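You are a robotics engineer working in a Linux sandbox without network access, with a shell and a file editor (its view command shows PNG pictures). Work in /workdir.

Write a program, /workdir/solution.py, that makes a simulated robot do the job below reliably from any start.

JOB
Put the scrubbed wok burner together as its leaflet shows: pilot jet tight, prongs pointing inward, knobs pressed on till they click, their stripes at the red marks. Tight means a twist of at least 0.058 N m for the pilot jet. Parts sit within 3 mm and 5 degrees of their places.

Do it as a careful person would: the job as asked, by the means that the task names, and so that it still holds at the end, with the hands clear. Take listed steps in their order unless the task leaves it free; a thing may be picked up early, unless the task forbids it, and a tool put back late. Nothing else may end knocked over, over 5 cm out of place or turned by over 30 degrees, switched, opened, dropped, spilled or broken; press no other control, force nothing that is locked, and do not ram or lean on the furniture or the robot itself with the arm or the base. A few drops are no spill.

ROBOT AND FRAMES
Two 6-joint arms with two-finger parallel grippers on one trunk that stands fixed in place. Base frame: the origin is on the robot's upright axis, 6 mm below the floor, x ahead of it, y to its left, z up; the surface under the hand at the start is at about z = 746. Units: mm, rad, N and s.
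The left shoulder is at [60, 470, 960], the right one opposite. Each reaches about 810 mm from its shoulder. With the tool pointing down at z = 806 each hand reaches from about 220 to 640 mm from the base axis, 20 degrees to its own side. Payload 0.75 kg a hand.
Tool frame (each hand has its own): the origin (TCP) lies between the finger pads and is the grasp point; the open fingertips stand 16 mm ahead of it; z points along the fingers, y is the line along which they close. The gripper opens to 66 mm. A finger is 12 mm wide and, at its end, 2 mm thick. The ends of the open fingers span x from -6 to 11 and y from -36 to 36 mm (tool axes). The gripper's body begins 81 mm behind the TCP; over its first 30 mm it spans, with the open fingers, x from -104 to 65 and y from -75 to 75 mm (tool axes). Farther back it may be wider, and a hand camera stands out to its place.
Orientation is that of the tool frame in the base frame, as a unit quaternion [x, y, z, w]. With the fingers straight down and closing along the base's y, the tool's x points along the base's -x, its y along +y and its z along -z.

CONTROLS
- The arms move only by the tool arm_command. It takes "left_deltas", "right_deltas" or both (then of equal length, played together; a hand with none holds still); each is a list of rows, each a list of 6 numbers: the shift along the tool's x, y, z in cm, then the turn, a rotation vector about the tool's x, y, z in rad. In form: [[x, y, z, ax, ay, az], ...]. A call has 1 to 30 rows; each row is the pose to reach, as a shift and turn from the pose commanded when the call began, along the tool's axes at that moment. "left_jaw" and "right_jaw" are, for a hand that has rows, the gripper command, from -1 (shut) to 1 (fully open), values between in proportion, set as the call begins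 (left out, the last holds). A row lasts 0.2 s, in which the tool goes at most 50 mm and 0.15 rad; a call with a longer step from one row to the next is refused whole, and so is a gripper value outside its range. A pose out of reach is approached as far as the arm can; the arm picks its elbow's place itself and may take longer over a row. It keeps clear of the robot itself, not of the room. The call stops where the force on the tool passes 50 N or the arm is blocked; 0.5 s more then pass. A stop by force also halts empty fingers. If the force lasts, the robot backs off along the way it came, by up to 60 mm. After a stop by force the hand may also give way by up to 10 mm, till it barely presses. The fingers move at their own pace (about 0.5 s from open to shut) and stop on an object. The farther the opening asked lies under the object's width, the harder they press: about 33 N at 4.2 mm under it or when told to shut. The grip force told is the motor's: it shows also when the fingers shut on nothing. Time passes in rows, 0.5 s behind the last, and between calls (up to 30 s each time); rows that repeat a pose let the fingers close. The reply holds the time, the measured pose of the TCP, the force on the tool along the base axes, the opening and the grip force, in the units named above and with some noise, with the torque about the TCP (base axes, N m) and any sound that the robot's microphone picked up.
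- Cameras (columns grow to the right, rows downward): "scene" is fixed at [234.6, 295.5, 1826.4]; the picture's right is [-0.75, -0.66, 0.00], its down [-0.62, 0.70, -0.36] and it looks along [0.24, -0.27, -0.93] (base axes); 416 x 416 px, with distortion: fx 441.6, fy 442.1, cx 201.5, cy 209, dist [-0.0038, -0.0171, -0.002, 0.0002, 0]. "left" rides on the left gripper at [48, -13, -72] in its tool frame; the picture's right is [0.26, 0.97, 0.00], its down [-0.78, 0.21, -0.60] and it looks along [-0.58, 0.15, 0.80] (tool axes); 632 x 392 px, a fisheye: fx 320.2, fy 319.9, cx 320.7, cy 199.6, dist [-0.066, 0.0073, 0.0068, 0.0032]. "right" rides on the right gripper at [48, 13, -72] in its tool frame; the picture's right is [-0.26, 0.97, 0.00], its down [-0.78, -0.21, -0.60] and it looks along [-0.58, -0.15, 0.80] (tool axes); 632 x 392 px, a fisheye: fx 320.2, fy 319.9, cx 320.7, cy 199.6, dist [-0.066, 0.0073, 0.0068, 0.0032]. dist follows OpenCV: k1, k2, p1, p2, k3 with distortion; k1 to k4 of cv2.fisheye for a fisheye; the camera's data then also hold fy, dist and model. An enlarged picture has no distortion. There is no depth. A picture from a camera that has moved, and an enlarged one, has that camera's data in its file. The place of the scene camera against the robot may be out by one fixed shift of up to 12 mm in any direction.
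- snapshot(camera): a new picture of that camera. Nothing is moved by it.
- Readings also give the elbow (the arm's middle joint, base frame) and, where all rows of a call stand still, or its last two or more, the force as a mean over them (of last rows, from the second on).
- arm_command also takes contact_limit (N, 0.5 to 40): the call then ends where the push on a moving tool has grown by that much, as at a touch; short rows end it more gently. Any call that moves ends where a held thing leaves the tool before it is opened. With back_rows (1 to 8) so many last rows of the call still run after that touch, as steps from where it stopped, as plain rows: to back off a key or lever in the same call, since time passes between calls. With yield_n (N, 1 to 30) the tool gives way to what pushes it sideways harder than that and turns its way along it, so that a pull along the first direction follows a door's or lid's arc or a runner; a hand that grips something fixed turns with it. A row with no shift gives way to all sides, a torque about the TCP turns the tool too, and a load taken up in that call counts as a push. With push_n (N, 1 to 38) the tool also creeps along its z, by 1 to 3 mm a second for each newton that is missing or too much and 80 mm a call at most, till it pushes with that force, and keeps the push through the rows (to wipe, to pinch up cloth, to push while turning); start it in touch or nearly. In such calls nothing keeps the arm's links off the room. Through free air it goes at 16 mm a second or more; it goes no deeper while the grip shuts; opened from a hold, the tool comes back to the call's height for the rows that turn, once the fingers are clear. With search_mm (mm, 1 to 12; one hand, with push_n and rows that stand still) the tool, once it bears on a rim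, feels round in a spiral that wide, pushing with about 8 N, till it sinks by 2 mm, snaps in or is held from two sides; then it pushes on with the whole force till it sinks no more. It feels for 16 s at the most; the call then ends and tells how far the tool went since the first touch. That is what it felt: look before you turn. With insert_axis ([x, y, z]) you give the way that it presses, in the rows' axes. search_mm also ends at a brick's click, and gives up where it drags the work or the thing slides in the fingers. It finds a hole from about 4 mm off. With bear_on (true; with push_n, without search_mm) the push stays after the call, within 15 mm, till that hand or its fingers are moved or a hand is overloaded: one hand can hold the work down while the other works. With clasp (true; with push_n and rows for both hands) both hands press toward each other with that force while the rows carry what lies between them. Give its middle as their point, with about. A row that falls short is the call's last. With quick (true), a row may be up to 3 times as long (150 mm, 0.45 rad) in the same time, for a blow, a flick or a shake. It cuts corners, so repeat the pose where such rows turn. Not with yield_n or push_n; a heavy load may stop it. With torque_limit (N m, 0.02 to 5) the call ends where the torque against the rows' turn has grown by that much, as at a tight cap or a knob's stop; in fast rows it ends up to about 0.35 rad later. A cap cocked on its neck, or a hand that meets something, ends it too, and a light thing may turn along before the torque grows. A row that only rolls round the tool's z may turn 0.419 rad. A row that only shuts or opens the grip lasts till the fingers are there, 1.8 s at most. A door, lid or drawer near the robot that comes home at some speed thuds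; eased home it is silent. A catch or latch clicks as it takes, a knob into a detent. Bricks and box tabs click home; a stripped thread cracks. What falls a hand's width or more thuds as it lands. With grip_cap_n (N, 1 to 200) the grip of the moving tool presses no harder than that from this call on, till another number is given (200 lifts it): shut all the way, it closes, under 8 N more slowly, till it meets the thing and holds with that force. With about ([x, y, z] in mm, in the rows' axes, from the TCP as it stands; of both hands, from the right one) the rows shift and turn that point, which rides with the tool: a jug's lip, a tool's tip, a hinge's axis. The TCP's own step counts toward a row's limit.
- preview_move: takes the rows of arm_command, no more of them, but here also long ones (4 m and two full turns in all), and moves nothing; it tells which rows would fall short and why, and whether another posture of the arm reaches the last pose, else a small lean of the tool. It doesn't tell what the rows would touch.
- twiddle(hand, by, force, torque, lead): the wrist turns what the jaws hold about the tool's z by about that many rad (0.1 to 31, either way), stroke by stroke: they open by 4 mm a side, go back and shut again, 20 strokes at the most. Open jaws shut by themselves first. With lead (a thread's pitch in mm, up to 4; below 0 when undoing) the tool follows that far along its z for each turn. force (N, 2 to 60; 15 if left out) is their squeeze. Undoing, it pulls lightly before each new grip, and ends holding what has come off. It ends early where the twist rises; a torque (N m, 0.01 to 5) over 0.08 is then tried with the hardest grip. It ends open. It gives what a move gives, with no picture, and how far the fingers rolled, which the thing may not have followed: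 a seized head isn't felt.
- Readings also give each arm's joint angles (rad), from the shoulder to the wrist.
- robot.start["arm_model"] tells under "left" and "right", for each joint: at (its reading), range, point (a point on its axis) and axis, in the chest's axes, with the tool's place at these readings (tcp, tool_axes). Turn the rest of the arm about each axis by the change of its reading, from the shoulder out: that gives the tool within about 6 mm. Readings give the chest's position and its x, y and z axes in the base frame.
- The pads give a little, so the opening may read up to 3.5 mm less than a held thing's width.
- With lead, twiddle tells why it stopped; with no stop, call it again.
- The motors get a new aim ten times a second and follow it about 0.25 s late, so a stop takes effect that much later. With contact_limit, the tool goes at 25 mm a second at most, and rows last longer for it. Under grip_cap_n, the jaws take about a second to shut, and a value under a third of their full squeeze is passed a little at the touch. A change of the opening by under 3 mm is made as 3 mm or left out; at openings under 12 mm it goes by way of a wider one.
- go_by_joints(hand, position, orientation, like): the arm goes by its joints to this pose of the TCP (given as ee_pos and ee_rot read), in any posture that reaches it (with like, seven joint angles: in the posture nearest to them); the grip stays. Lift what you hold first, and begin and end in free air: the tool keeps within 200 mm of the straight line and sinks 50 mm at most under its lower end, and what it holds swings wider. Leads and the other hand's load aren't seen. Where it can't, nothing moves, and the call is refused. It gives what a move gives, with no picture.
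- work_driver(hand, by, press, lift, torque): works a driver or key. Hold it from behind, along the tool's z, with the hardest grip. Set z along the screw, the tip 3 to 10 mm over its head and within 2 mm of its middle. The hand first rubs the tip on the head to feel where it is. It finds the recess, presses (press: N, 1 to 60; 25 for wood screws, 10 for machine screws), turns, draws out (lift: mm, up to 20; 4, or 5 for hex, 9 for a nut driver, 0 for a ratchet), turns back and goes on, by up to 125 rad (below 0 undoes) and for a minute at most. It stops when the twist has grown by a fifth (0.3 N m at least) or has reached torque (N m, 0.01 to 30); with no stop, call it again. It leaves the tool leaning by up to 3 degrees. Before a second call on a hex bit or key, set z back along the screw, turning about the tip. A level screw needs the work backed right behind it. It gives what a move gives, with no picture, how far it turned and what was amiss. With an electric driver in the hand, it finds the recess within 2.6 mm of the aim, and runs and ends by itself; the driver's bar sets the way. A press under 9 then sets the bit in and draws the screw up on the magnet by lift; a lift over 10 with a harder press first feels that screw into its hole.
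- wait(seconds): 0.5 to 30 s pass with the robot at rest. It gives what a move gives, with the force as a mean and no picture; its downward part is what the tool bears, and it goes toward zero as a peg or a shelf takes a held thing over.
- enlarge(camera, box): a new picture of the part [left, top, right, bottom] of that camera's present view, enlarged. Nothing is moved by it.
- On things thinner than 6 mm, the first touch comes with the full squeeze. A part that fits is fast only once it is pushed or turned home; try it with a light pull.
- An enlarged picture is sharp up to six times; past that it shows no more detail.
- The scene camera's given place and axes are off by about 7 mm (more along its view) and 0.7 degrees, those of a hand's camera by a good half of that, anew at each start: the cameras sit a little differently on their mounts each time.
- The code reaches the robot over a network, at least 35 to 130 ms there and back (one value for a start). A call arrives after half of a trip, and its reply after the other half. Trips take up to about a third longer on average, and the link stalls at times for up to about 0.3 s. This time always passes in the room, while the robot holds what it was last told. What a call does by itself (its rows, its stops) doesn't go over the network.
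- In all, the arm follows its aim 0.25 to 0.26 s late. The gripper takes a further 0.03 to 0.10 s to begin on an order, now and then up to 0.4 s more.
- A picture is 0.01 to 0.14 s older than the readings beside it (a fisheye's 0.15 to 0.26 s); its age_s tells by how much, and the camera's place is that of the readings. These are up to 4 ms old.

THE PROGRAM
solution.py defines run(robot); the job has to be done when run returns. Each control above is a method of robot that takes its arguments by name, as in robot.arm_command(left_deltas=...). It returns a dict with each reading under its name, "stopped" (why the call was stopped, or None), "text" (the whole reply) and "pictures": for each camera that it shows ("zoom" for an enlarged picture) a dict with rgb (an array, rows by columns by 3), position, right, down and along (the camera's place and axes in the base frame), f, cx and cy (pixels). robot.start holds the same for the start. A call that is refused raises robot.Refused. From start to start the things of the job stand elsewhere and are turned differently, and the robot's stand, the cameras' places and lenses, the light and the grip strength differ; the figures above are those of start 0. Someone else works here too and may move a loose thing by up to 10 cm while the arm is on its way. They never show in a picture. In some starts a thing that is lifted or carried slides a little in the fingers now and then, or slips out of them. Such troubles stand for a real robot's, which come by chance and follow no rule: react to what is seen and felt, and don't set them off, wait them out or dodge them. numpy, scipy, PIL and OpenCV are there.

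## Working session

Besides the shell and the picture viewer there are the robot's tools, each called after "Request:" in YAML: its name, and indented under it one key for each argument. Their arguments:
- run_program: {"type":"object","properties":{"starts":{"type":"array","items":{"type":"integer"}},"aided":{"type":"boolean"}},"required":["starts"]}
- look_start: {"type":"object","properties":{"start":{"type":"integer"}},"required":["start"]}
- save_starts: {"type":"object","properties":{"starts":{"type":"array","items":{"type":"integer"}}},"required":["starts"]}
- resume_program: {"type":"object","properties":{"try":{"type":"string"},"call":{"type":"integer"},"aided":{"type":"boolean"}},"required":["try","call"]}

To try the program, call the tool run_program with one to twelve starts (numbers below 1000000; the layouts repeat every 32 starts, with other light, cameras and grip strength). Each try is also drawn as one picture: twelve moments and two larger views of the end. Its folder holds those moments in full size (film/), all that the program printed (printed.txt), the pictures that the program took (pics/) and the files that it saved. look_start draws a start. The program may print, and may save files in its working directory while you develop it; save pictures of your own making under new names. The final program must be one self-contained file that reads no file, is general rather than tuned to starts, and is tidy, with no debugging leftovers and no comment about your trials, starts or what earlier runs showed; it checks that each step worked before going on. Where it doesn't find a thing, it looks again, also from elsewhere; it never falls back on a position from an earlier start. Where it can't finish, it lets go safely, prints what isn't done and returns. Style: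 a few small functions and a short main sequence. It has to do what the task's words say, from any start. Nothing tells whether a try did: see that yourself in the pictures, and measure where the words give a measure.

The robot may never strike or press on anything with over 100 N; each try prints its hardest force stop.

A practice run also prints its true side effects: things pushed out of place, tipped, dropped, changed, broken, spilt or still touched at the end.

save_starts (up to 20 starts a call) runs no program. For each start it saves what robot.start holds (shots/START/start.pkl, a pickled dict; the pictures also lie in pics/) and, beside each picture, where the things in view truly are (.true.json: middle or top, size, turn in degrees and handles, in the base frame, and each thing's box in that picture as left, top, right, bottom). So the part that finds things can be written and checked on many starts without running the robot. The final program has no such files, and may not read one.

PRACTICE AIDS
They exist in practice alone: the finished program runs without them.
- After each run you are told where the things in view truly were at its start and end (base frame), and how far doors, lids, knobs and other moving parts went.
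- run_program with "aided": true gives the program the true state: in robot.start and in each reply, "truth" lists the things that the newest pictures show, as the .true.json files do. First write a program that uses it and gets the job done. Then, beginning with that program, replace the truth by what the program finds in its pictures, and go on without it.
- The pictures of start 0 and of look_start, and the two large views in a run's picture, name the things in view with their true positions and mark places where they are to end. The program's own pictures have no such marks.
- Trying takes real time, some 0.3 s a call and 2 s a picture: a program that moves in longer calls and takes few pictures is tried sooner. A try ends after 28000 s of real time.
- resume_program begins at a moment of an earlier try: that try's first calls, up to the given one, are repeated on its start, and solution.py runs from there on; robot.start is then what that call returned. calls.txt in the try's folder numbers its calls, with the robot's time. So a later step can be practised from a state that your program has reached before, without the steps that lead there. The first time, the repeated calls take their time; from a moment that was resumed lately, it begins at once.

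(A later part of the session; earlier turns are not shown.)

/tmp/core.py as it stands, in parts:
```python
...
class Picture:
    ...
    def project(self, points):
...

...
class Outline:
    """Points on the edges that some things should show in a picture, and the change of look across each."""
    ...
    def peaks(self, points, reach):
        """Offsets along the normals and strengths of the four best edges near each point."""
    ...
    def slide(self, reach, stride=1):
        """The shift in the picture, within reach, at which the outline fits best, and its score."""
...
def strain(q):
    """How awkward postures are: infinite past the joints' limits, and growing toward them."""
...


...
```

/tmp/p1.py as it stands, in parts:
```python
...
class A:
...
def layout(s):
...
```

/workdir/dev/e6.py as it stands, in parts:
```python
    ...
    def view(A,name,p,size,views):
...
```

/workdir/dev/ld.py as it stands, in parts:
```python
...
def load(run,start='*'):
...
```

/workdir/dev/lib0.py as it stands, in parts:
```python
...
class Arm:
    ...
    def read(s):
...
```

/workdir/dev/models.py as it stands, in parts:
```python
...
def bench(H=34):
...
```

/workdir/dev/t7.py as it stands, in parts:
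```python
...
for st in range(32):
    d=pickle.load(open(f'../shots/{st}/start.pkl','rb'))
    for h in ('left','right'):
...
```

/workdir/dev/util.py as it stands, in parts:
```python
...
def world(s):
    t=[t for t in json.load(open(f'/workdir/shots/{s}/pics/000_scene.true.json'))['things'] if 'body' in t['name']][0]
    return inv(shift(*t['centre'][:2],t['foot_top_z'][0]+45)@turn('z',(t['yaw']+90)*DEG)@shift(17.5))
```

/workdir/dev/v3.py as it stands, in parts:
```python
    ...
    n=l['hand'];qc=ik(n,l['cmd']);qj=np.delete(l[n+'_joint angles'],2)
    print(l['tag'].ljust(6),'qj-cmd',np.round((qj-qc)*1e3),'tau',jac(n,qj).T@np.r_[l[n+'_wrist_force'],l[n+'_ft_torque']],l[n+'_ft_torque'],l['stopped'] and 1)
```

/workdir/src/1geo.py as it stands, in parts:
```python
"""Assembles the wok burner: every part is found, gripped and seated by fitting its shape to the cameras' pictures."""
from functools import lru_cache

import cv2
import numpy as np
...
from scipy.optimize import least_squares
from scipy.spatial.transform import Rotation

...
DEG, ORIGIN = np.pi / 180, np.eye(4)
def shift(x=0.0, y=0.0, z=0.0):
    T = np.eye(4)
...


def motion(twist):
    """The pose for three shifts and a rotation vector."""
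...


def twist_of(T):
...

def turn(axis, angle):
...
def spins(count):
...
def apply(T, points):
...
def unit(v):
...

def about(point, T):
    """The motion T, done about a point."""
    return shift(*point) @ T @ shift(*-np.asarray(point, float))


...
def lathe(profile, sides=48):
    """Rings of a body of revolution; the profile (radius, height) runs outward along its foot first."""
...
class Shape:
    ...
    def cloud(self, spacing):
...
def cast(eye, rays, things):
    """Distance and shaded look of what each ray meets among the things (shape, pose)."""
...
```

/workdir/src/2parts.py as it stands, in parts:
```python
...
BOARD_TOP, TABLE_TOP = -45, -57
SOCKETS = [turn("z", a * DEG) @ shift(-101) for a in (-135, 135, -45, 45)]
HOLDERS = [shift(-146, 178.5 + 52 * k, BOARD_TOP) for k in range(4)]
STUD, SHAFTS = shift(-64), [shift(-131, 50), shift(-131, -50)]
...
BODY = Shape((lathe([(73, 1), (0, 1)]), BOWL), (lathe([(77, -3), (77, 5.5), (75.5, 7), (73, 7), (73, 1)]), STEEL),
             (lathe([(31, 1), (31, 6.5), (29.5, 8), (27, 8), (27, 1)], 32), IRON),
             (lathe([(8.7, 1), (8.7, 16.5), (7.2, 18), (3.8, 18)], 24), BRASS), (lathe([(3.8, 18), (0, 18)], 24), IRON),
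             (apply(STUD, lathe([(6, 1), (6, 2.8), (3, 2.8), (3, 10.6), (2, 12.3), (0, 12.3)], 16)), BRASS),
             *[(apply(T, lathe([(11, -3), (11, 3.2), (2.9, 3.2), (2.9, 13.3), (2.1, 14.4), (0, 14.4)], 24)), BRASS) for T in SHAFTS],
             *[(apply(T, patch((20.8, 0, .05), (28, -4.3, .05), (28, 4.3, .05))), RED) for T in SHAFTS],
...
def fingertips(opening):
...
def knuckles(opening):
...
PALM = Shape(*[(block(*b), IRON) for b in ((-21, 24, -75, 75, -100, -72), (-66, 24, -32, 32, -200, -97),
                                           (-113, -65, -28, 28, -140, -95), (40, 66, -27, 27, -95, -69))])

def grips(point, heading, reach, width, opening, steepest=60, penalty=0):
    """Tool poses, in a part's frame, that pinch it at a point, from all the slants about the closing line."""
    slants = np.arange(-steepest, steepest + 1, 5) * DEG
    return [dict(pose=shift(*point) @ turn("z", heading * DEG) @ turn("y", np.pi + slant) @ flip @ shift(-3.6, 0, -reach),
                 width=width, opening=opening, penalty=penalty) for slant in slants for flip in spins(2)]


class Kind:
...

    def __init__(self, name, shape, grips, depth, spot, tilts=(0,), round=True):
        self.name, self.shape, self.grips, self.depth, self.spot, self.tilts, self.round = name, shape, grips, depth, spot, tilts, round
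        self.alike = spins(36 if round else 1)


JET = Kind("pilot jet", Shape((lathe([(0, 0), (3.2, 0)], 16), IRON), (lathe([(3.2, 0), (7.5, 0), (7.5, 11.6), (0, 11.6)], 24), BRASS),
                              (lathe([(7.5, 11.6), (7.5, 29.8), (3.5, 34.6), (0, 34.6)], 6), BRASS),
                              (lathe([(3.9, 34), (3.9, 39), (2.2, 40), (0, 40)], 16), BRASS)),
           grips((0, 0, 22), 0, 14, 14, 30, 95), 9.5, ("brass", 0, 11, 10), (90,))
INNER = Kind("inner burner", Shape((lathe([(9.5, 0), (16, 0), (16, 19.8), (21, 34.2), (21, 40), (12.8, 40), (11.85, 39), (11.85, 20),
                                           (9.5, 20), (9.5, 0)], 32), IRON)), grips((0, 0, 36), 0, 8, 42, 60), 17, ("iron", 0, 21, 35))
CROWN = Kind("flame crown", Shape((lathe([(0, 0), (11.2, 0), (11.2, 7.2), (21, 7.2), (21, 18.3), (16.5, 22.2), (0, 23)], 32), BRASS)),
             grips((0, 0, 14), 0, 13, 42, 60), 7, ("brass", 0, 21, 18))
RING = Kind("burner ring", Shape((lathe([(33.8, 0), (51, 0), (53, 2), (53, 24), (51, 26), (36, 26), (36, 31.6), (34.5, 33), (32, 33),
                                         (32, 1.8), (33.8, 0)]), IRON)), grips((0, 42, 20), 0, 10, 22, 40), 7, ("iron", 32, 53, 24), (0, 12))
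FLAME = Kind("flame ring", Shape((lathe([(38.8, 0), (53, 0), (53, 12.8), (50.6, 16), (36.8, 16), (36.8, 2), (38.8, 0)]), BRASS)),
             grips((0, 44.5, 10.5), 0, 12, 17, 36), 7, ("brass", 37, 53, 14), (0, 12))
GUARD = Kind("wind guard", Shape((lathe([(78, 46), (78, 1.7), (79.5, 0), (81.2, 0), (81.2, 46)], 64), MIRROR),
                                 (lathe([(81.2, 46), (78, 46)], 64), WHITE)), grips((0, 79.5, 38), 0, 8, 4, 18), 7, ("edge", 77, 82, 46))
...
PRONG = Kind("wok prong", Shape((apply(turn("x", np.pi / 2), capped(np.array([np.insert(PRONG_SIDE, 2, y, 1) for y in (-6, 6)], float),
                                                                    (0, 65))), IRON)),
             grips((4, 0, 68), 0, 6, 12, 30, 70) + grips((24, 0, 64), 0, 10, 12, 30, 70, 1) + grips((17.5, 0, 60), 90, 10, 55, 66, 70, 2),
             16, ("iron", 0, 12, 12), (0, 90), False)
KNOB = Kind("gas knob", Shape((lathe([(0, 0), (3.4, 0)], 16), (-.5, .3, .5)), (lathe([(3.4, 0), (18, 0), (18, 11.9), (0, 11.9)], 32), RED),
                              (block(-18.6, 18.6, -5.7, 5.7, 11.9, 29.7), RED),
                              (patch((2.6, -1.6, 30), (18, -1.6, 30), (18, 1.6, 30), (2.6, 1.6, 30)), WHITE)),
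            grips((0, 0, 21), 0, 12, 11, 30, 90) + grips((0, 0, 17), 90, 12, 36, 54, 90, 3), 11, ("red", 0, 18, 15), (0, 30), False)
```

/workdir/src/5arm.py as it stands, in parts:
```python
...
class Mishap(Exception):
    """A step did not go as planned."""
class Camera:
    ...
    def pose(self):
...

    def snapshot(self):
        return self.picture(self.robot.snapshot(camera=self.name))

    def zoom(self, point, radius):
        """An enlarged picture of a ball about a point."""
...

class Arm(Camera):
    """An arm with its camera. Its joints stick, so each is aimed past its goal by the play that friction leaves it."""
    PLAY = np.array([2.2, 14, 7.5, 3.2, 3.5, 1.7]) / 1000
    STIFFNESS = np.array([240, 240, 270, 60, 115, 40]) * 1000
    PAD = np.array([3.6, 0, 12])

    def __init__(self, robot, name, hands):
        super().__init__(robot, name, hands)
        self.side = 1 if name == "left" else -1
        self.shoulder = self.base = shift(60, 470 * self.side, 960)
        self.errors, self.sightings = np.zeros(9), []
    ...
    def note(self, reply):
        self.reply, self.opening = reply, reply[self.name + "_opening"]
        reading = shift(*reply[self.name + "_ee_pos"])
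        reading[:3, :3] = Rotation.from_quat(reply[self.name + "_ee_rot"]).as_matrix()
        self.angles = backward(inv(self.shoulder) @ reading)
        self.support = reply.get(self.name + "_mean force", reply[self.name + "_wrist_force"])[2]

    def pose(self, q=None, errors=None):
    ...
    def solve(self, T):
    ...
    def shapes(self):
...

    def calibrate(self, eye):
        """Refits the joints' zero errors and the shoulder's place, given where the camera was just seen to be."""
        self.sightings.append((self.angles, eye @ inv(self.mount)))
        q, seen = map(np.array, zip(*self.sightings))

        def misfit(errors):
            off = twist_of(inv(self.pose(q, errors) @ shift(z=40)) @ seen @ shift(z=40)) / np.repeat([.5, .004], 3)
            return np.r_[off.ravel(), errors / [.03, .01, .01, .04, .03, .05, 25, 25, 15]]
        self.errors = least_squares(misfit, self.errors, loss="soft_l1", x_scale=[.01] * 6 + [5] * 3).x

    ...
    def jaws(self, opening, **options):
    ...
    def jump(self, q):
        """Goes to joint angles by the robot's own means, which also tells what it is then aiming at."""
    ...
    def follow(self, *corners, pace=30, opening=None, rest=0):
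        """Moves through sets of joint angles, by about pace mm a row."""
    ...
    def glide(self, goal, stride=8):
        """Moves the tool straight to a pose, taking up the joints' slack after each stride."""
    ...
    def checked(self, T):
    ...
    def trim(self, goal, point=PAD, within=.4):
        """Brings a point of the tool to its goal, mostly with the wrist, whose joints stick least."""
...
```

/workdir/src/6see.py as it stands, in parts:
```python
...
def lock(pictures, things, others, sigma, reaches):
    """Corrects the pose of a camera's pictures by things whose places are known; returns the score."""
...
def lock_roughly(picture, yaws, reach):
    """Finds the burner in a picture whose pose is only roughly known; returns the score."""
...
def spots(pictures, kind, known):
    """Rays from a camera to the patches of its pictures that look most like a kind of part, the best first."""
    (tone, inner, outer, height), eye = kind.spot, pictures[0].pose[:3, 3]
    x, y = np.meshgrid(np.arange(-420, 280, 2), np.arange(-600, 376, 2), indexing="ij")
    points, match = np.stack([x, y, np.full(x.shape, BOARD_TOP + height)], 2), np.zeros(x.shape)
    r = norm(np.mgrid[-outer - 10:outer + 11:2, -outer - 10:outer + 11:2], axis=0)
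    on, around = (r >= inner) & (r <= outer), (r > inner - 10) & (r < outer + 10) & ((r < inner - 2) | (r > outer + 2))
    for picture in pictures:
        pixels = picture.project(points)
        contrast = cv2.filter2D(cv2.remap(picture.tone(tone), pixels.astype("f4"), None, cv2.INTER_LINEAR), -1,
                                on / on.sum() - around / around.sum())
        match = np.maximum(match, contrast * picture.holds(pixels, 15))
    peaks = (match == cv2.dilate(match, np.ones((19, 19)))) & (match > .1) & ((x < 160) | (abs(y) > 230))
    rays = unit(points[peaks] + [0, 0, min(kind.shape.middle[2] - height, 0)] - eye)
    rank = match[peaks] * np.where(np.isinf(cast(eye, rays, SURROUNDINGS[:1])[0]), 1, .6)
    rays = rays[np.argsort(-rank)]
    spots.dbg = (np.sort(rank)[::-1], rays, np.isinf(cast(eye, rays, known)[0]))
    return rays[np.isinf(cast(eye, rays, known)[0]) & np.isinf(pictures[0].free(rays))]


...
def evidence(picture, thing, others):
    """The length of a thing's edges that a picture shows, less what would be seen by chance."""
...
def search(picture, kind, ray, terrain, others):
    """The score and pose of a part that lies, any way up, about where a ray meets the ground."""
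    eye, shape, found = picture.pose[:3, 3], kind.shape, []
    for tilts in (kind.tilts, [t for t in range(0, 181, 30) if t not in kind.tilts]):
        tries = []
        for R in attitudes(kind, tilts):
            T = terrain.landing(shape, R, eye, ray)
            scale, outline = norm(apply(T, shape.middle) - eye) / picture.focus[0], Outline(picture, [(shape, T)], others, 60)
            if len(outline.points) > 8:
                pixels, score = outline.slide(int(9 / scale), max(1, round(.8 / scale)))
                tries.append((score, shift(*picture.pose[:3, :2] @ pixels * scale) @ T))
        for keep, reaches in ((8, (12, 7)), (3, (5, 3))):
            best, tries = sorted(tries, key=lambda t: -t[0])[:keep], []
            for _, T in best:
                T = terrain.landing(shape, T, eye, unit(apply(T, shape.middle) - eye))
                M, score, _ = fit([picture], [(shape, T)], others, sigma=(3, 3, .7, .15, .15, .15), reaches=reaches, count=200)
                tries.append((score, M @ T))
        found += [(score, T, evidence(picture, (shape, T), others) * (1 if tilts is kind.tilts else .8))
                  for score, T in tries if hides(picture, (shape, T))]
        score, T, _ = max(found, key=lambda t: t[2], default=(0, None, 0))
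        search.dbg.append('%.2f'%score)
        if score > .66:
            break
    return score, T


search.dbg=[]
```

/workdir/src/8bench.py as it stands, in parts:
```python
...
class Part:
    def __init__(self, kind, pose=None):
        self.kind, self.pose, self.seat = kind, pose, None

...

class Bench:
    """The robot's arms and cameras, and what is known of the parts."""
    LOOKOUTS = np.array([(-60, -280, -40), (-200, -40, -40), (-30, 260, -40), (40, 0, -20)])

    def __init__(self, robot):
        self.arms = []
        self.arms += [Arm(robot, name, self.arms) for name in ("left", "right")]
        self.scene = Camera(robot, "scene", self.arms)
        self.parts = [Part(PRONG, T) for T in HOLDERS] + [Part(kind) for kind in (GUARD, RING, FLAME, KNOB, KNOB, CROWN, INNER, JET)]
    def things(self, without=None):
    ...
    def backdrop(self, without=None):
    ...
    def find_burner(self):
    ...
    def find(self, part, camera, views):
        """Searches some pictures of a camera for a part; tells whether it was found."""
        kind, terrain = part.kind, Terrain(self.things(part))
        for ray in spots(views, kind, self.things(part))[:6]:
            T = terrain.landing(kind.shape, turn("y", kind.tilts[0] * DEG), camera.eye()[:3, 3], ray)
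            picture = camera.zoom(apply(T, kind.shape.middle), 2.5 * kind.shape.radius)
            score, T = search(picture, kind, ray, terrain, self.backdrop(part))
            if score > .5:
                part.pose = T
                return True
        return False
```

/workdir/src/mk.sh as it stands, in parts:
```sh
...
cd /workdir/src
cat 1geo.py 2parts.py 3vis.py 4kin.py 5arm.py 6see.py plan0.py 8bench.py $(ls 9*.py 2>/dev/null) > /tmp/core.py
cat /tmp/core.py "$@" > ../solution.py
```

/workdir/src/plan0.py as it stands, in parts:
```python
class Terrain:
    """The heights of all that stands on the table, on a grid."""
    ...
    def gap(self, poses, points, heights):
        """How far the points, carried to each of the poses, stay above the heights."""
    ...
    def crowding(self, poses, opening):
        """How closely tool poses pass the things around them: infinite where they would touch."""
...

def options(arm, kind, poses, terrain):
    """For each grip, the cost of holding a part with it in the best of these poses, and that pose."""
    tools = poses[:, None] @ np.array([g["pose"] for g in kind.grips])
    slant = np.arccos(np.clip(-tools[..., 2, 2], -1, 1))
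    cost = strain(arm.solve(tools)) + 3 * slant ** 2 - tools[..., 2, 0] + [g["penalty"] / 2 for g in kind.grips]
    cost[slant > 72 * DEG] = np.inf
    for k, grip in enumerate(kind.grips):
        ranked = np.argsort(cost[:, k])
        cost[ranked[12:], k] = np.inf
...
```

```bash
cd /workdir/src; python3 - <<'E'
s=open('6see.py').read()
s=s.replace("int(9 / scale), max(1, round(.8 / scale))","int(13 / scale), max(1, round(.8 / scale))")
s=s.replace("        search.dbg.append('%.2f'%score)\n","").replace("search.dbg=[]\n","").replace("    spots.dbg = (np.sort(rank)[::-1], rays, np.isinf(cast(eye, rays, known)[0]))\n","")
s+='''def track(picture, shape, T, spread, others, doubt):
    """The score, pose and spread of a thing in a picture, given a rough pose and the spread of that.

    doubt is the spread of the picture's own pose."""
    middle, eye = apply(T, shape.middle), picture.pose[:3, 3]
    scale, sigma = norm(middle - eye) / picture.focus[0], np.sqrt(np.diag(spread))
    reach = int(np.clip((2 * sigma[:3].max() + shape.radius * np.median(sigma[3:])) / scale, 6, 40))
    starts, tries = [np.zeros(6)], []
    if np.median(sigma[3:]) > .05:
        starts += [sign * 1.3 * sigma * e for e in np.eye(6)[3:] for sign in (1, -1)]
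    for k, start in enumerate([starts[0], *starts]):
        guess = about(middle, motion(start)) @ T
        outline = Outline(picture, [(shape, guess)], others, 100)
        if len(outline.points) > 8:
            if k:
                guess = shift(*picture.pose[:3, :2] @ outline.slide(reach, 2)[0] * scale) @ guess
            guess = fit([picture], [(shape, guess)], others, sigma=spread, reaches=(min(reach, 20), min(reach, 10), 6), count=200)[0] @ guess
            off = twist_of(about(-middle, guess @ inv(T)))
            tries.append((evidence(picture, (shape, guess), others) - off @ np.linalg.solve(spread, off), guess))
    if not tries:
        return np.nan, T, spread
    guess = max(tries, key=lambda t: t[0])[1]
    loose = np.diag(np.repeat([3, .1], 3) ** 2)
    M, score, cov = fit([picture], [(shape, guess)], others, sigma=loose, reaches=(4, 3))
    seen, ray = inv(cov) - inv(loose), np.r_[.01 * (middle - eye), 0, 0, 0]
    seen = np.linalg.solve(2 * np.eye(6) + seen @ (doubt + np.outer(ray, ray)), seen)
    spread = inv(seen + inv(spread))
    return score, about(middle, motion(spread @ seen @ twist_of(about(-middle, M @ guess @ inv(T))))) @ T, spread


'''
open('6see.py','w').write(s)
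s=open('1geo.py').read()
s=s.replace('''def about(point''','''def blur(mm, rad):
    """The covariance of a pose that is known to within so much."""
    return np.diag(np.r_[np.broadcast_to(mm, 3), np.broadcast_to(rad, 3)] ** 2)


def about(point''')
open('1geo.py','w').write(s)
s=open('6see.py').read().replace("np.diag(np.repeat([3, .1], 3) ** 2)","blur(3, .1)");open('6see.py','w').write(s)
s=open('5arm.py').read()
s=s.replace('''

class Arm(Camera)''','''
    def look(self, point):
        return self.zoom(point, 105) if norm(point - self.eye()[:3, 3]) > 165 else self.snapshot()


class Arm(Camera)''')
s=s.replace('''    def calibrate(self, eye):''','''    def calibrate(self, angles, eye):''').replace("given where the camera was just seen to be.","given where the camera was at some joint angles.").replace("self.sightings.append((self.angles, eye","self.sightings.append((angles, eye")
open('5arm.py','w').write(s)
s=open('2parts.py').read()
s=s.replace('''def grips(point''','''def hand_cloud(opening):
    return np.r_[fingertips(round(opening)).cloud(5), knuckles(round(opening)).cloud(12), PALM.cloud(12)]


def grips(point''')
s=s.replace("tilts=(0,), round=True):","tilts=(0,), round=True, drop=0):").replace("        self.alike = spins(36 if round else 1)","        self.alike, self.drop = spins(36 if round else 1), drop")
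s=s.replace('("iron", 32, 53, 24), (0, 12))','("iron", 32, 53, 24), (0, 12), drop=8)').replace('("brass", 37, 53, 14), (0, 12))','("brass", 37, 53, 14), (0, 12), drop=4)')
open('2parts.py','w').write(s)
s=open('plan0.py').read()
s='# ---------------------------------------------------------------- planning\n\n'+s[:s.index('def options')].rstrip()+'''

    def headroom(self, T, points, margin):
        """How far a pose has to rise for the points that it carries to pass over everything."""
        return max(0., margin - self.gap(T, points, self.wide))


def options(arms, kind, pose, terrain, seating=False):
    """For each arm and grip, the cost of holding a part in a pose, and the tool's pose in the part's frame."""
    holds, costs, best = kind.alike[:, None] @ np.array([g["pose"] for g in kind.grips]), [], []
    tools = pose @ holds
    slant = np.arccos(np.clip(-tools[..., 2, 2], -1, 1))
    for arm in arms:
        cost = strain(arm.solve(tools))
        for move in [shift(z=35)] + [about(pose[:3, 3], turn("z", -a * DEG)) for a in (30, 60) if seating and kind is JET]:
            cost = np.maximum(cost, strain(arm.solve(move @ tools)))
        cost += 3 * slant ** 2 - tools[..., 2, 0] + [g["penalty"] / 2 for g in kind.grips]
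        cost[slant > 72 * DEG] = np.inf
        for k, grip in enumerate(kind.grips):
            cost[np.argsort(cost[:, k])[14:], k] = np.inf
            left = np.isfinite(cost[:, k])
            if left.any():
                cost[left, k] += terrain.crowding(tools[left, k], min(grip["width"] + 6, 66) if seating else grip["opening"])
        costs.append(cost.min(0))
        best.append(holds[cost.argmin(0), np.arange(len(kind.grips))])
    return np.concatenate(costs), np.concatenate(best)


def stands(kind, terrain):
    """Free places to set a part down for a new grip: the pose to let go in, and the pose in which it then rests."""
    if kind is PRONG:
        return [(T @ R, T @ R) for T in SOCKETS + HOLDERS for R in spins(2) if terrain.gap(T, np.array([[0, 0, 20]]), terrain.near) > 0]
    turns = [(R, R) for R in spins(1 if kind.round else 8)]
    if kind is JET:
        turns += [(R, R) for R in spins(8) @ turn("y", np.pi / 2)]
    if kind is KNOB:
        turns += [(R @ turn("x", lean * DEG), R) for R in spins(8) for lean in (35, -35)]
    places = [shift(-260, y, TABLE_TOP) for y in range(-240, 161, 80)]
    clear = lathe([(r, 1) for r in np.arange(0, kind.shape.radius + 5, 10)]).reshape(-1, 3)
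    return [tuple(T @ shift(z=-apply(R, kind.shape.cloud(5))[:, 2].min()) @ R for R in pair)
            for T in places if terrain.gap(T, clear, terrain.wide) > 0 for pair in turns]


class Move:
    """One arm's taking a part and setting it down at a goal."""
    DETOUR = 3

    def __init__(self, arms, part, goal, taking, giving, later):
        k = np.argmin(taking[0] + giving[0])
        self.arm, self.other = arms if k < len(part.kind.grips) else arms[::-1]
        self.part, self.grip, self.cost, self.last = part, part.kind.grips[k % len(part.kind.grips)], taking[0][k] + giving[0][k] + later, not later
        self.hold, self.goal = taking[1][k], goal @ giving[1][k] @ inv(taking[1][k])


def plan(bench, part, seat):
    """The first move of the best way to bring a part to its seat, by way of up to two stands."""
    arms, kind, terrain = bench.arms, part.kind, Terrain(bench.things(part))
    around = Terrain([t for t in bench.things(part) if norm(t[1][:2, 3]) > 5]) if kind is RING else terrain
    taking, seating = options(arms, kind, part.pose, terrain), options(arms, kind, shift(z=kind.drop) @ seat, around, True)
    moves, detour = [Move(arms, part, seat, taking, seating, 0)], Move.DETOUR * (2 if kind is PRONG else 1)
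    if moves[0].cost > taking[0].min() + seating[0].min() + detour:
        places = stands(kind, terrain)
        giving = [options(arms, kind, put, terrain) for put, _ in places]
        retaking = np.array([g[0] if np.allclose(put, rest) else options(arms, kind, rest, terrain)[0] + 3 for g, (put, rest) in zip(giving, places)])
        if places:
            later = (retaking + seating[0]).min(1) + detour
            later = np.minimum(later, ((retaking[:, None] + np.array([g[0] for g in giving])).min(2) + later).min(1) + detour)
            moves += [Move(arms, part, put, taking, g, cost) for (put, _), g, cost in zip(places, giving, later)]
    return min(moves, key=lambda move: move.cost)


'''
open('7plan.py','w').write(s)
s=open('8bench.py').read()
s=s.replace("self.kind, self.pose, self.seat = kind, pose, None","self.kind, self.pose, self.spread, self.seat = kind, pose, blur(1, .02), None")
s=s.replace("part.pose = T\n","part.pose, part.spread = T, blur((4, 4, 2), .1)\n")
s=s.rstrip()+'''

    def survey(self):
        """Finds every part whose place is not known: with the scene camera, and else with the hands' cameras."""
        for arm in self.arms:
            self.park(arm, 1.2)
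        views = [self.scene.zoom(point, 300) for point in self.LOOKOUTS]
        lost = [part for part in self.parts if part.pose is None and not self.find(part, self.scene, views)]
        for point, arm in zip(self.LOOKOUTS, [self.arms[k] for k in (1, 1, 0, 0)]):
            if lost:
                self.travel(arm, viewpoint(arm, point, 0, 0, 0, 350))
                views = [arm.snapshot()]
                lost = [part for part in lost if not self.find(part, arm, views)]
                self.park(arm)

    def calibrate(self, arm):
        """Finds how an arm's camera sits, by its fingers, and how its joints' readings err, by views of the burner."""
        views = []
        for swing, tilt, roll in ((0, 15, 0), (40, 10, 0), (-30, 20, 60), (-25, 35, 150), (0, 25, -70)):
            arm.follow(arm.solve(viewpoint(arm, np.array([-25, 0, 0]), swing * arm.side, tilt, roll * arm.side, 270)), pace=45, rest=2)
            views.append((arm.angles, arm.snapshot(), arm.zoom(np.array([-25, 0, 0]), 160)))
        pictures = [picture for view in views for picture in view[1:]]
        for picture in pictures:
            picture.pose, picture.masks = arm.mount, [(knuckles(66), inv(arm.mount))]
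        M, score, _ = fit(pictures, [(fingertips(66), ORIGIN)], (), arm.mount[:3, 3], (4, .005), (40, 30, 20, 10, 5, 3))
        arm.mount = inv(M) @ arm.mount
        for angles, whole, close in views:
            whole.pose = arm.pose(angles) @ arm.mount
            whole.masks = close.masks = [(shape, inv(arm.mount)) for shape, _ in arm.shapes()]
            lock_roughly(whole, (0,) if len(arm.sightings) > 2 else range(-8, 9, 4), 16 if len(arm.sightings) > 2 else 70)
            close.pose = whole.pose
            if lock([whole, close], [(BODY, ORIGIN)], self.backdrop()[1:], (5, .02), (5, 3)) > .5:
                arm.calibrate(angles, whole.pose)
        if score < .4 or len(arm.sightings) < 3:
            raise Mishap(f"the {arm.name} arm cannot be calibrated")

    def observe(self, arm, part, held=False):
        """Updates a part's pose from a picture of an arm's camera; returns the score, NaN where the part is hidden."""
        picture, doubt, shape = arm.look(part.middle()), blur(.7, .004), part.kind.shape
        if norm(part.middle()[:2]) < 160:
            masks, picture.masks = picture.masks, [*picture.masks, (shape, inv(picture.pose) @ part.pose)]
            M, score, cov = fit([picture], [(BODY, ORIGIN)], self.backdrop(part)[1:], part.middle(), doubt, (8, 5, 3))
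            picture.masks = masks
            if score > .4:
                picture.pose, doubt = inv(M) @ picture.pose, cov
        score, T, spread = track(picture, shape, part.pose, part.spread, self.backdrop(part), doubt + blur(.15, .004))
        if score > .35:
            part.pose, part.spread = T, spread
        return score

    def travel(self, arm, goal, carried=None, opening=None):
        """Swings an arm to a pose, raised at the shoulder as far as it needs to pass over everything."""
        points, terrain = hand_cloud(66), Terrain(self.things(carried))
        if carried:
            points = np.r_[points, apply(inv(arm.pose()) @ carried.pose, carried.kind.shape.cloud(8))]
        a, b = arm.angles, arm.checked(goal)
        for lift in np.arange(0, .6, .02)[:, None] * np.eye(6)[1]:
            if terrain.gap(arm.pose(np.linspace(a, b, 40) - lift), points, terrain.wide).min() > 20:
                break
        arm.follow(a - lift, b - lift, pace=22 if carried else 45, opening=opening)
        arm.follow(b, pace=22, rest=1)

    def park(self, arm, swing=.1):
        q = np.array([arm.side * swing, -.35, 2.05, 0, 1.44, 0])
        if abs(arm.angles - q).max() > .1:
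            self.travel(arm, arm.pose(q), opening=66)

    def watch(self, arm, part):
        """Takes an arm's camera to where it sees a part well, across the view of the other hand if that is near."""
        other, terrain, point, views = self.arms[arm is self.arms[0]], Terrain(self.things()), part.middle(), []
        rival, sight = apply(other.pose(), hand_cloud(other.opening))[::3], unit(point - other.eye()[:3, 3])
        for swing, tilt, roll, distance in product((-50, -25, 0, 25, 50), (0, 15, 30), (0,), (200, 260, 330)):
            T = viewpoint(arm, point, swing, tilt, roll, distance + part.kind.shape.radius / 2)
            eye = T @ arm.mount
            if terrain.gap(T, hand_cloud(66), terrain.wide) > 20 and cdist(rival, apply(T, hand_cloud(66))[::3]).min() > 70:
                arm.lens.pose = eye
                arm.lens.masks = [(s, inv(eye) @ P) for s, P in other.shapes()] + [(s, inv(arm.mount)) for s, _ in arm.shapes()]
                far = norm(point - eye[:3, 3])
                shown = Outline(arm.lens, [(part.kind.shape, part.pose)], self.backdrop(part)).weight.sum() * far
                alike = (unit(point - eye[:3, 3]) @ sight) ** 2 * (norm(point - other.eye()[:3, 3]) < 200)
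                views.append((strain(arm.solve(T)) / 3 + far / 250 + 2 * alike - 3 * np.log(shown + 1), T))
        if not views:
            raise Mishap(f"no clear view of the {part.kind.name}")
        self.travel(arm, min(views, key=lambda view: view[0])[1], opening=66)


'''
s=s.replace("class Bench:",'''def viewpoint(arm, point, swing, tilt, roll, distance):
    """A tool pose from which the camera sees a point between the fingertips, or the nearest that the arm reaches."""
    away = unit((point - arm.base[:3, 3]) * [1, 1, 0])
    R = turn("z", np.arctan2(away[1], away[0]) + swing * DEG) @ turn("y", np.pi - tilt * DEG) @ turn("z", roll * DEG)
    T = shift(*point) @ R @ shift(*-arm.mount[:3, 3] - distance * unit(arm.PAD - arm.mount[:3, 3]))
    while arm.solve(T)[2] < .55 and (T[:3, 3] - arm.base[:3, 3]) @ away > 300:
        T = shift(*-10 * away) @ T
    return T


class Bench:''')
open('8bench.py','w').write(s)
s=open('1geo.py').read()
s=s.replace("from functools import lru_cache\n","from functools import lru_cache\nfrom itertools import product\n").replace("from scipy.spatial.transform","from scipy.spatial.distance import cdist\nfrom scipy.spatial.transform")
open('1geo.py','w').write(s)
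E
rm plan0.py; sed -i 's/plan0.py/7plan.py/' mk.sh
cat > 9act.py <<'E'
# ---------------------------------------------------------------- the job

def hover(bench, tool, opening, carried=None, hold=None):
    """The pose over a tool pose at which the hand, and what it carries, is above the things around."""
    points = hand_cloud(opening)
    if carried:
        points = np.r_[points, apply(inv(hold), carried.kind.shape.cloud(5))]
    return shift(z=Terrain(bench.things(carried)).headroom(tool, points, 12)) @ tool


def pick(bench, move):
    """Grips a part and lifts it."""
    arm, part, grip = move.arm, move.part, move.grip
    bench.travel(arm, hover(bench, part.pose @ move.hold, 66), opening=66)
    part.spread += blur(1, .02)
    if bench.observe(arm, part) < .35:
        raise Mishap(f"the {part.kind.name} is no longer there")
    tool = part.pose @ move.hold
    arm.follow(arm.checked(hover(bench, tool, grip["opening"])), opening=grip["opening"], rest=1)
    arm.glide(shift(z=4) @ tool)
    arm.trim(tool, within=.6)
    arm.jaws(0)
    if abs(arm.opening - grip["width"]) > 8 or arm.opening < .5:
        raise Mishap(f"the grip missed the {part.kind.name}")
    move.hold = inv(part.pose) @ arm.pose()
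    arm.glide(hover(bench, arm.pose(), arm.opening, part, move.hold))
    part.pose, part.spread = arm.pose() @ inv(move.hold), blur(2.5, .12)
    bench.observe(arm, part)
    move.hold = inv(part.pose) @ arm.pose()


def gauge(bench, move, spread):
    """Measures with both cameras how a part sits in the hand."""
    part = move.part
    part.pose, part.spread = move.arm.pose() @ inv(move.hold), spread
    if not any([bench.observe(arm, part) > .35 for arm in (move.other, move.arm)]):
        raise Mishap(f"the {part.kind.name} is not in the hand")
    move.hold = inv(part.pose) @ move.arm.pose()


def sink(arm, depth, overdrive):
    """Lowers the hand, giving way sideways, by a depth or until it lags behind its aim by the overdrive."""
    top, asked = arm.pose(), 0
    while (gone := top[2, 3] - arm.pose()[2, 3]) < depth - .3 and asked - gone < overdrive:
        step = min(2.5, depth - gone + .5)
        asked += step
        arm.follow(arm.checked(shift(z=-step) @ arm.pose()))
    return asked - gone


def misfit(part, seat):
    """How far a part is beside and above a seat (mm), and how much it is tilted and turned (degrees)."""
    T = inv(seat) @ part.pose
    return norm(T[:2, 3]), T[2, 3], np.arccos(min(T[2, 2], 1)) / DEG, 0 if part.kind.round else abs(np.arctan2(T[1, 0], T[0, 0])) / DEG


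def let_go(bench, arm):
    arm.jaws(min(arm.opening + 8, 66))
    arm.glide(hover(bench, arm.pose(), arm.opening))


def place(bench, move):
    """Carries a part to its goal, lines it up there and lowers it."""
    arm, part, kind = move.arm, move.part, move.part.kind
    bench.travel(arm, hover(bench, move.goal @ move.hold, arm.opening, part, move.hold), part)
    part.pose = arm.pose() @ inv(move.hold)
    if not move.last and kind is not PRONG:
        arm.glide(shift(z=4) @ move.goal @ move.hold)
        sink(arm, 6, 4)
    else:
        bench.watch(move.other, part)
        gauge(bench, move, blur(2, .08))
        arm.glide(shift(z=kind.depth + 7) @ move.goal @ move.hold)
        gauge(bench, move, blur(1, .03))
        arm.glide(shift(z=kind.depth + 4) @ move.goal @ move.hold)
        arm.trim(shift(z=kind.depth + 3) @ move.goal @ move.hold, inv(move.hold)[:3, 3], .3)
        sink(arm, (arm.pose() @ inv(move.hold) - move.goal)[2, 3] - (kind.drop or -1), 10)
        gauge(bench, move, blur(2, .08))
    part.pose = arm.pose() @ inv(move.hold)
    let_go(bench, arm)
    part.pose, part.spread = move.goal, blur(2, .08)
    bench.observe(move.other if move.last else arm, part)
    print("   placed", np.round(misfit(part, move.goal), 1), part.pose[:3, 3].round(1))


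def install(bench, kind, seat):
    for _ in range(4):
        move = min((plan(bench, part, seat) for part in bench.parts if part.kind is kind and part.seat is None), key=lambda m: m.cost)
        bench.park(move.other)
        bench.watch(move.arm, move.part)
        if not bench.observe(move.arm, move.part) > .35:
            move.part.pose = None
            bench.survey()
            continue
        move = plan(bench, move.part, seat)
        if np.isinf(move.cost):
            raise Mishap(f"the {kind.name} cannot be reached")
        bench.park(move.other)
        pick(bench, move)
        place(bench, move)
        if move.last:
            move.part.seat = seat
            return


def prepare(bench):
    for arm in bench.arms:
        arm.jump(np.array([-.6 * arm.side, 0, 1.75, 0, 1.39, 0]))
        arm.follow(np.array([1.2 * arm.side, -.35, 2.05, 0, 1.44, 0]), pace=45, opening=66)
    bench.find_burner()
    bench.survey()
    for arm in bench.arms:
        bench.calibrate(arm)
        bench.park(arm)


STEPS = [(JET, STUD @ shift(z=2.8)), (INNER, shift(z=1)), (CROWN, shift(z=33.8)), (RING, shift(z=1)), (FLAME, shift(z=27)), (GUARD, ORIGIN),
         *[(PRONG, T) for T in SOCKETS], *[(KNOB, T @ shift(z=3.2)) for T in SHAFTS]]


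E
cat > dbg.py <<'E'
import pickle,time as _t,traceback,os
np.set_printoptions(suppress=True,linewidth=220,precision=1)
_L=open('log.txt','w');_N=[0,0];_T0=_t.time();_B=[];_truth={}
def say(*a): print('[%d]'%_N[0],*a,file=_L,flush=True)
class _R:
    def __init__(s,r): s.r=r;s.start=r.start;s.Refused=r.Refused
    def __getattr__(s,n):
        def f(**k):
            x=getattr(s.r,n)(**k);_N[0]+=1
            if n in('snapshot','enlarge'):
                if x.get('truth'): _truth['t']=x['truth']
            else:
                ex=[l for l in x['text'].split('\n') if not l.startswith(('time','left','right','chest','truth'))]
                if ex or x['stopped']: say('!!',x['stopped'],ex)
            return x
        return f
def _draw(pic,things,others):
    I=(255*(pic.rgb/255.)**.7).astype('u1')
    for th,ot in zip(things,others):
        o=Outline(pic,[th],ot)
        if not len(o.points): continue
        pl,st=o.peaks(o.points,3);now=pic.project(o.points)
        good=(st*np.exp(-(pl-(now*o.normal).sum(1)[:,None])**2/4.5)).max(1)
        for p,g in zip(now,good): cv2.circle(I,tuple(int(v) for v in p*16),10,(0,255,0) if g>.4 else (255,0,255),-1,cv2.LINE_AA,4)
    cv2.putText(I,str(_N[0]),(4,20),0,.7,(255,255,0),2);cv2.imwrite('o%04d.jpg'%_N[0],I[...,::-1])
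def _tw(T): return twist_of(T)*[1,1,1,57.3,57.3,57.3]
_KINDS={id(k.shape):k for k in (JET,INNER,CROWN,RING,FLAME,GUARD,PRONG,KNOB)}
def _tr(kind,T):
    if 'W' not in _truth: return ''
    c=[(apply(_truth['W'],t['centre'])-apply(T,kind.shape.middle),t['tilt']) for t in _truth.get('t',[]) if t['name']==kind.name]
    return 'truth%s t%d'%min(c,key=lambda x:norm(x[0])) if c else ''
_track=track
def track(picture,shape,T,spread,others,doubt):
    r=_track(picture,shape,T,spread,others,doubt);k=_KINDS[id(shape)];m=apply(T,shape.middle)
    say('  track',k.name,'%.2f'%r[0],'moved',_tw(about(-m,r[1]@inv(T))),'sd',np.sqrt(np.diag(r[2]))*[1,1,1,57,57,57],'at',r[1][:3,3],'t%.1f'%np.degrees(np.arccos(min(1,r[1][2,2]))),_tr(k,r[1]))
    _draw(picture,[(shape,r[1]),(BODY,ORIGIN)],[others,[(shape,r[1]),*others[1:]]])
    nm=lambda L:[(_KINDS[id(s)].name,P) for s,P in L if id(s) in _KINDS]
    pickle.dump(dict(png=cv2.imencode('.png',picture.rgb)[1],pose=picture.pose,focus=picture.focus,centre=picture.centre,fisheye=picture.fisheye,masks=[P for _,P in picture.masks],op=[a.opening for a in _B[0].arms],kind=k.name,T=T,spread=spread,others=nm(others),doubt=doubt,result=r),open('t%04d.pkl'%_N[0],'wb'))
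    return r
_fit=fit
def fit(pictures,things,*a,**k):
    r=_fit(pictures,things,*a,**k)
    if things[0][0] is BODY and len(a)==4: say('  lock %.2f'%r[1],_tw(about(-a[1],r[0])),'sd',np.sqrt(np.diag(r[2]))[:3])
    return r
_search=search
def search(picture,kind,ray,terrain,others):
    r=_search(picture,kind,ray,terrain,others)
    if r[1] is None: say('  search',kind.name,'none');return r
    say('  search',kind.name,'%.2f'%r[0],r[1][:3,3],'t%.0f'%np.degrees(np.arccos(min(1,r[1][2,2]))),_tr(kind,r[1]));_draw(picture,[(kind.shape,r[1])],[others]);return r
def _wrap(owner,name,before=None,after=None):
    f=owner[name] if isinstance(owner,dict) else getattr(owner,name)
    def g(*a,**k):
        if before: say(name,*before(*a,**k))
        n=_N[0];r=f(*a,**k)
        if after: say(' ',name,'n=%d'%(_N[0]-n),*after(r,*a,**k))
        return r
    owner.__setitem__(name,g) if isinstance(owner,dict) else setattr(owner,name,g)
def _mv(b,m,*a):
    return (m.part.kind.name,m.arm.name,'slant %.0f'%np.degrees(np.arccos(-m.hold[2,2])),'up' if m.hold[2,0]>0 else 'down','w',m.grip['width'],'op',m.arm.opening,'cost %.1f'%m.cost,'last' if m.last else 'stand',m.goal[:3,3],'time',m.arm.reply['time'],'real %.0f'%(_t.time()-_T0))
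_wrap(globals(),'pick',_mv);_wrap(globals(),'place',_mv)
_wrap(globals(),'sink',None,lambda r,arm,d,*a,**k:('depth %.1f over %.1f'%(d,r),'F',arm.support))
_wrap(Arm,'trim',None,lambda r,s,goal,point=Arm.PAD,*a,**k:(apply(s.pose(),point)-apply(goal,point),_tw(s.pose()@inv(goal))[3:],'q',np.array2string(s.angles,precision=2)))
_wrap(Arm,'jaws',None,lambda r,s,o,**k:(o,s.opening,s.reply[s.name+'_grasp_force']))
def _cal(r,b,s):
    d=np.array([_tw(inv(s.pose(q))@T) for q,T in s.sightings]);return (s.name,len(d),'rms',np.array2string(np.sqrt((d*d).mean(0)),precision=2),s.errors[:6]*57.3,s.errors[6:],'mount',s.mount[:3,3])
_wrap(Bench,'calibrate',None,_cal)
_send=Arm.send;_S=[]
def _snd(s,aims,*a,**k):
    try: _send(s,aims,*a,**k)
    finally: _S.append(dict(n=_N[0],arm=s.name,aim=s.aim,q=s.angles,way=s.way,pose=s.pose(),F=s.reply[s.name+'_wrist_force'],M=s.reply[s.name+'_ft_torque'],op=s.opening,g=s.reply[s.name+'_grasp_force'],by=[f.name for f in traceback.extract_stack()[-6:-1]]))
Arm.send=_snd
_mi=Mishap.__init__
def _minit(s,*a): say('MISHAP',*a);_mi(s,*a)
Mishap.__init__=_minit
_bi=Bench.__init__
def _binit(s,r): _B.append(s);_bi(s,r)
Bench.__init__=_binit
def keep(b):
    pickle.dump(dict(W=_truth.get('W'),scene=(b.scene.mount,b.scene.lens),arms=[{k:v for k,v in a.__dict__.items() if k not in('robot','hands','lens','reply')} for a in b.arms],parts=[(p.pose,p.spread,p.seat) for p in b.parts],n=_N[0]) if 0 else
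      dict(W=_truth.get('W'),scene=b.scene.mount,arms=[{k:v for k,v in a.__dict__.items() if k not in('robot','hands','lens')} for a in b.arms],parts=[(p.pose,p.spread,p.seat) for p in b.parts],n=_N[0]),open('k%04d.pkl'%_N[0],'wb'));say('KEPT')
def restore(robot,run,n):
    import glob
    d=glob.glob('/workdir/runs/%s*'%run)[0];k=pickle.load(open(d+'/k%04d.pkl'%n,'rb'));robot.start=pickle.load(open(d+'/start.pkl','rb'));pickle.dump(robot.start,open('start.pkl','wb'))
    b=Bench(robot);b.scene.mount=k['scene'];_N[0]=n
    if k['W'] is not None: _truth['W']=k['W']
    for a,x in zip(b.arms,k['arms']): a.__dict__.update(x)
    for p,x in zip(b.parts,k['parts']): p.pose,p.spread,p.seat=x
    return b
def run(robot):
    t=[t for t in robot.start.get('truth',[]) if 'body' in t['name']]
    if t: t=t[0];_truth['W']=inv(shift(*t['centre'][:2],t['foot_top_z'][0]+45)@turn('z',(t['yaw']+90)*DEG)@shift(17.5))
    pickle.dump(robot.start,open('start.pkl','wb'))
    try: main(_R(robot))
    finally: pickle.dump(_S,open('sends.pkl','wb'));print('real %.0f s'%(_t.time()-_T0))
E
cat > x2.py <<'E'
def main(robot):
    b=Bench(robot);prepare(b);keep(b)
    for kind,seat in STEPS[1:7]:
        install(b,kind,seat);keep(b)
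E
./mk.sh dbg.py x2.py; cd /tmp; cat > p3.py <<'E'
from p1 import *
for s in map(int,sys.argv[1:]):
    W,P=layout(s);b=Bench.__new__(Bench);b.arms=[A('L',W),A('R',W)];b.parts=[Part(k,T) for k,T in P];o=[];t0=time.time()
    for kind,seat in STEPS:
        w=''
        for _ in range(4):
            m=min((plan(b,p,seat) for p in b.parts if p.kind is kind and p.seat is None),key=lambda m:m.cost)
            w+='%s%02d%s%s'%(m.arm.name,round(np.degrees(np.arccos(-m.hold[2,2]))),'u' if m.hold[2,0]>0 else 'd','.~=#'[m.grip['penalty']]);m.part.pose=m.goal
            if m.last: m.part.seat=seat;w+='%.0f'%m.cost;break
        o.append(w)
    print('%2d'%s,' '.join(o),'%.0fs'%(time.time()-t0),flush=True)
E
OMP_NUM_THREADS=1 python3 p3.py 0 1 2 8 9 11 26 27 30 31
```

```text
 0 R80d.L60u.5 R15u.L30u.1 R45d.L30u.1 R40u.L25u.0 R10u.L25u.2 L20u.0 L35u=3 L50d~12 L05d.0 L30d=5 R10u.L10u.-0 R30u.1 25s
 1 R35u.4 R35u.2 R35u.2 R35u.1 R35u.3 L25u.0 L40u=4 L10d.R40u=6 L10d.1 L35d=5 R10u.L10u.-0 R10u.-0 21s
 2 L95d.inf R35u.1 R35u.1 R30u.1 R30u.3 L30u.1 L45u=7 L15d.R40u=5 L15d.1 L40d=7 R10u.L10u.-0 R05u.0 16s
 8 R95u.L40u.5 R10u.L40u.3 R40u.L40u.2 R40u.L40u.2 R10u.L40u.4 L30u.2 L45u=7 L70d.inf L15d.2 L45d=8 R10u.L10u.-0 R10u.R20u.0 27s
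 9 R95u.L40u.5 R55u.6 R20u.L40u.4 R45u.3 R45u.5 L35u.2 L50u=11 L20u.R55u=11 L20u.0 L40d=7 R10u.L10u.-0 R10u.R25u.0 29s
11 R60u.7 R25u.0 R25u.0 R20u.0 R20u.2 L35u.3 L50u=8 L10u.R40u=4 L20d.2 L45d=8 R15u.1 R05u.-0 7s
26 R95d.L60u.4 R10u.L25u.0 L60d.inf R45u.3 R45u.5 L10u.-0 L30u=3 L45d~7 L00d.0 L25d=4 R10u.L10u.-0 R20u.0 22s
27 R90u.R40u.5 R35u.1 R35u.1 R35u.3 R30u.3 L60d.inf L50d.R35d=R55d~21 L10u.R45u=7 L50d.7 L10u.R45u=12 R20u.0 R05u.0 14s
30 L65u.6 R10u.L40u.3 R25u.L40u.2 R35u.L40u.2 R10u.L40u.4 L35u.1 L45u=7 L70d.inf L15d.2 L40d=7 R10u.L10u.-0 R25u.0 21s
31 R80d.R40u.5 R30u.1 R40u.6 R25u.1 R25u.3 L55d.11 L10u.L60d=19 L05u.R40u=4 L35d.4 L10u.R40u=4 R15u.-0 R10u.-0 10s
```

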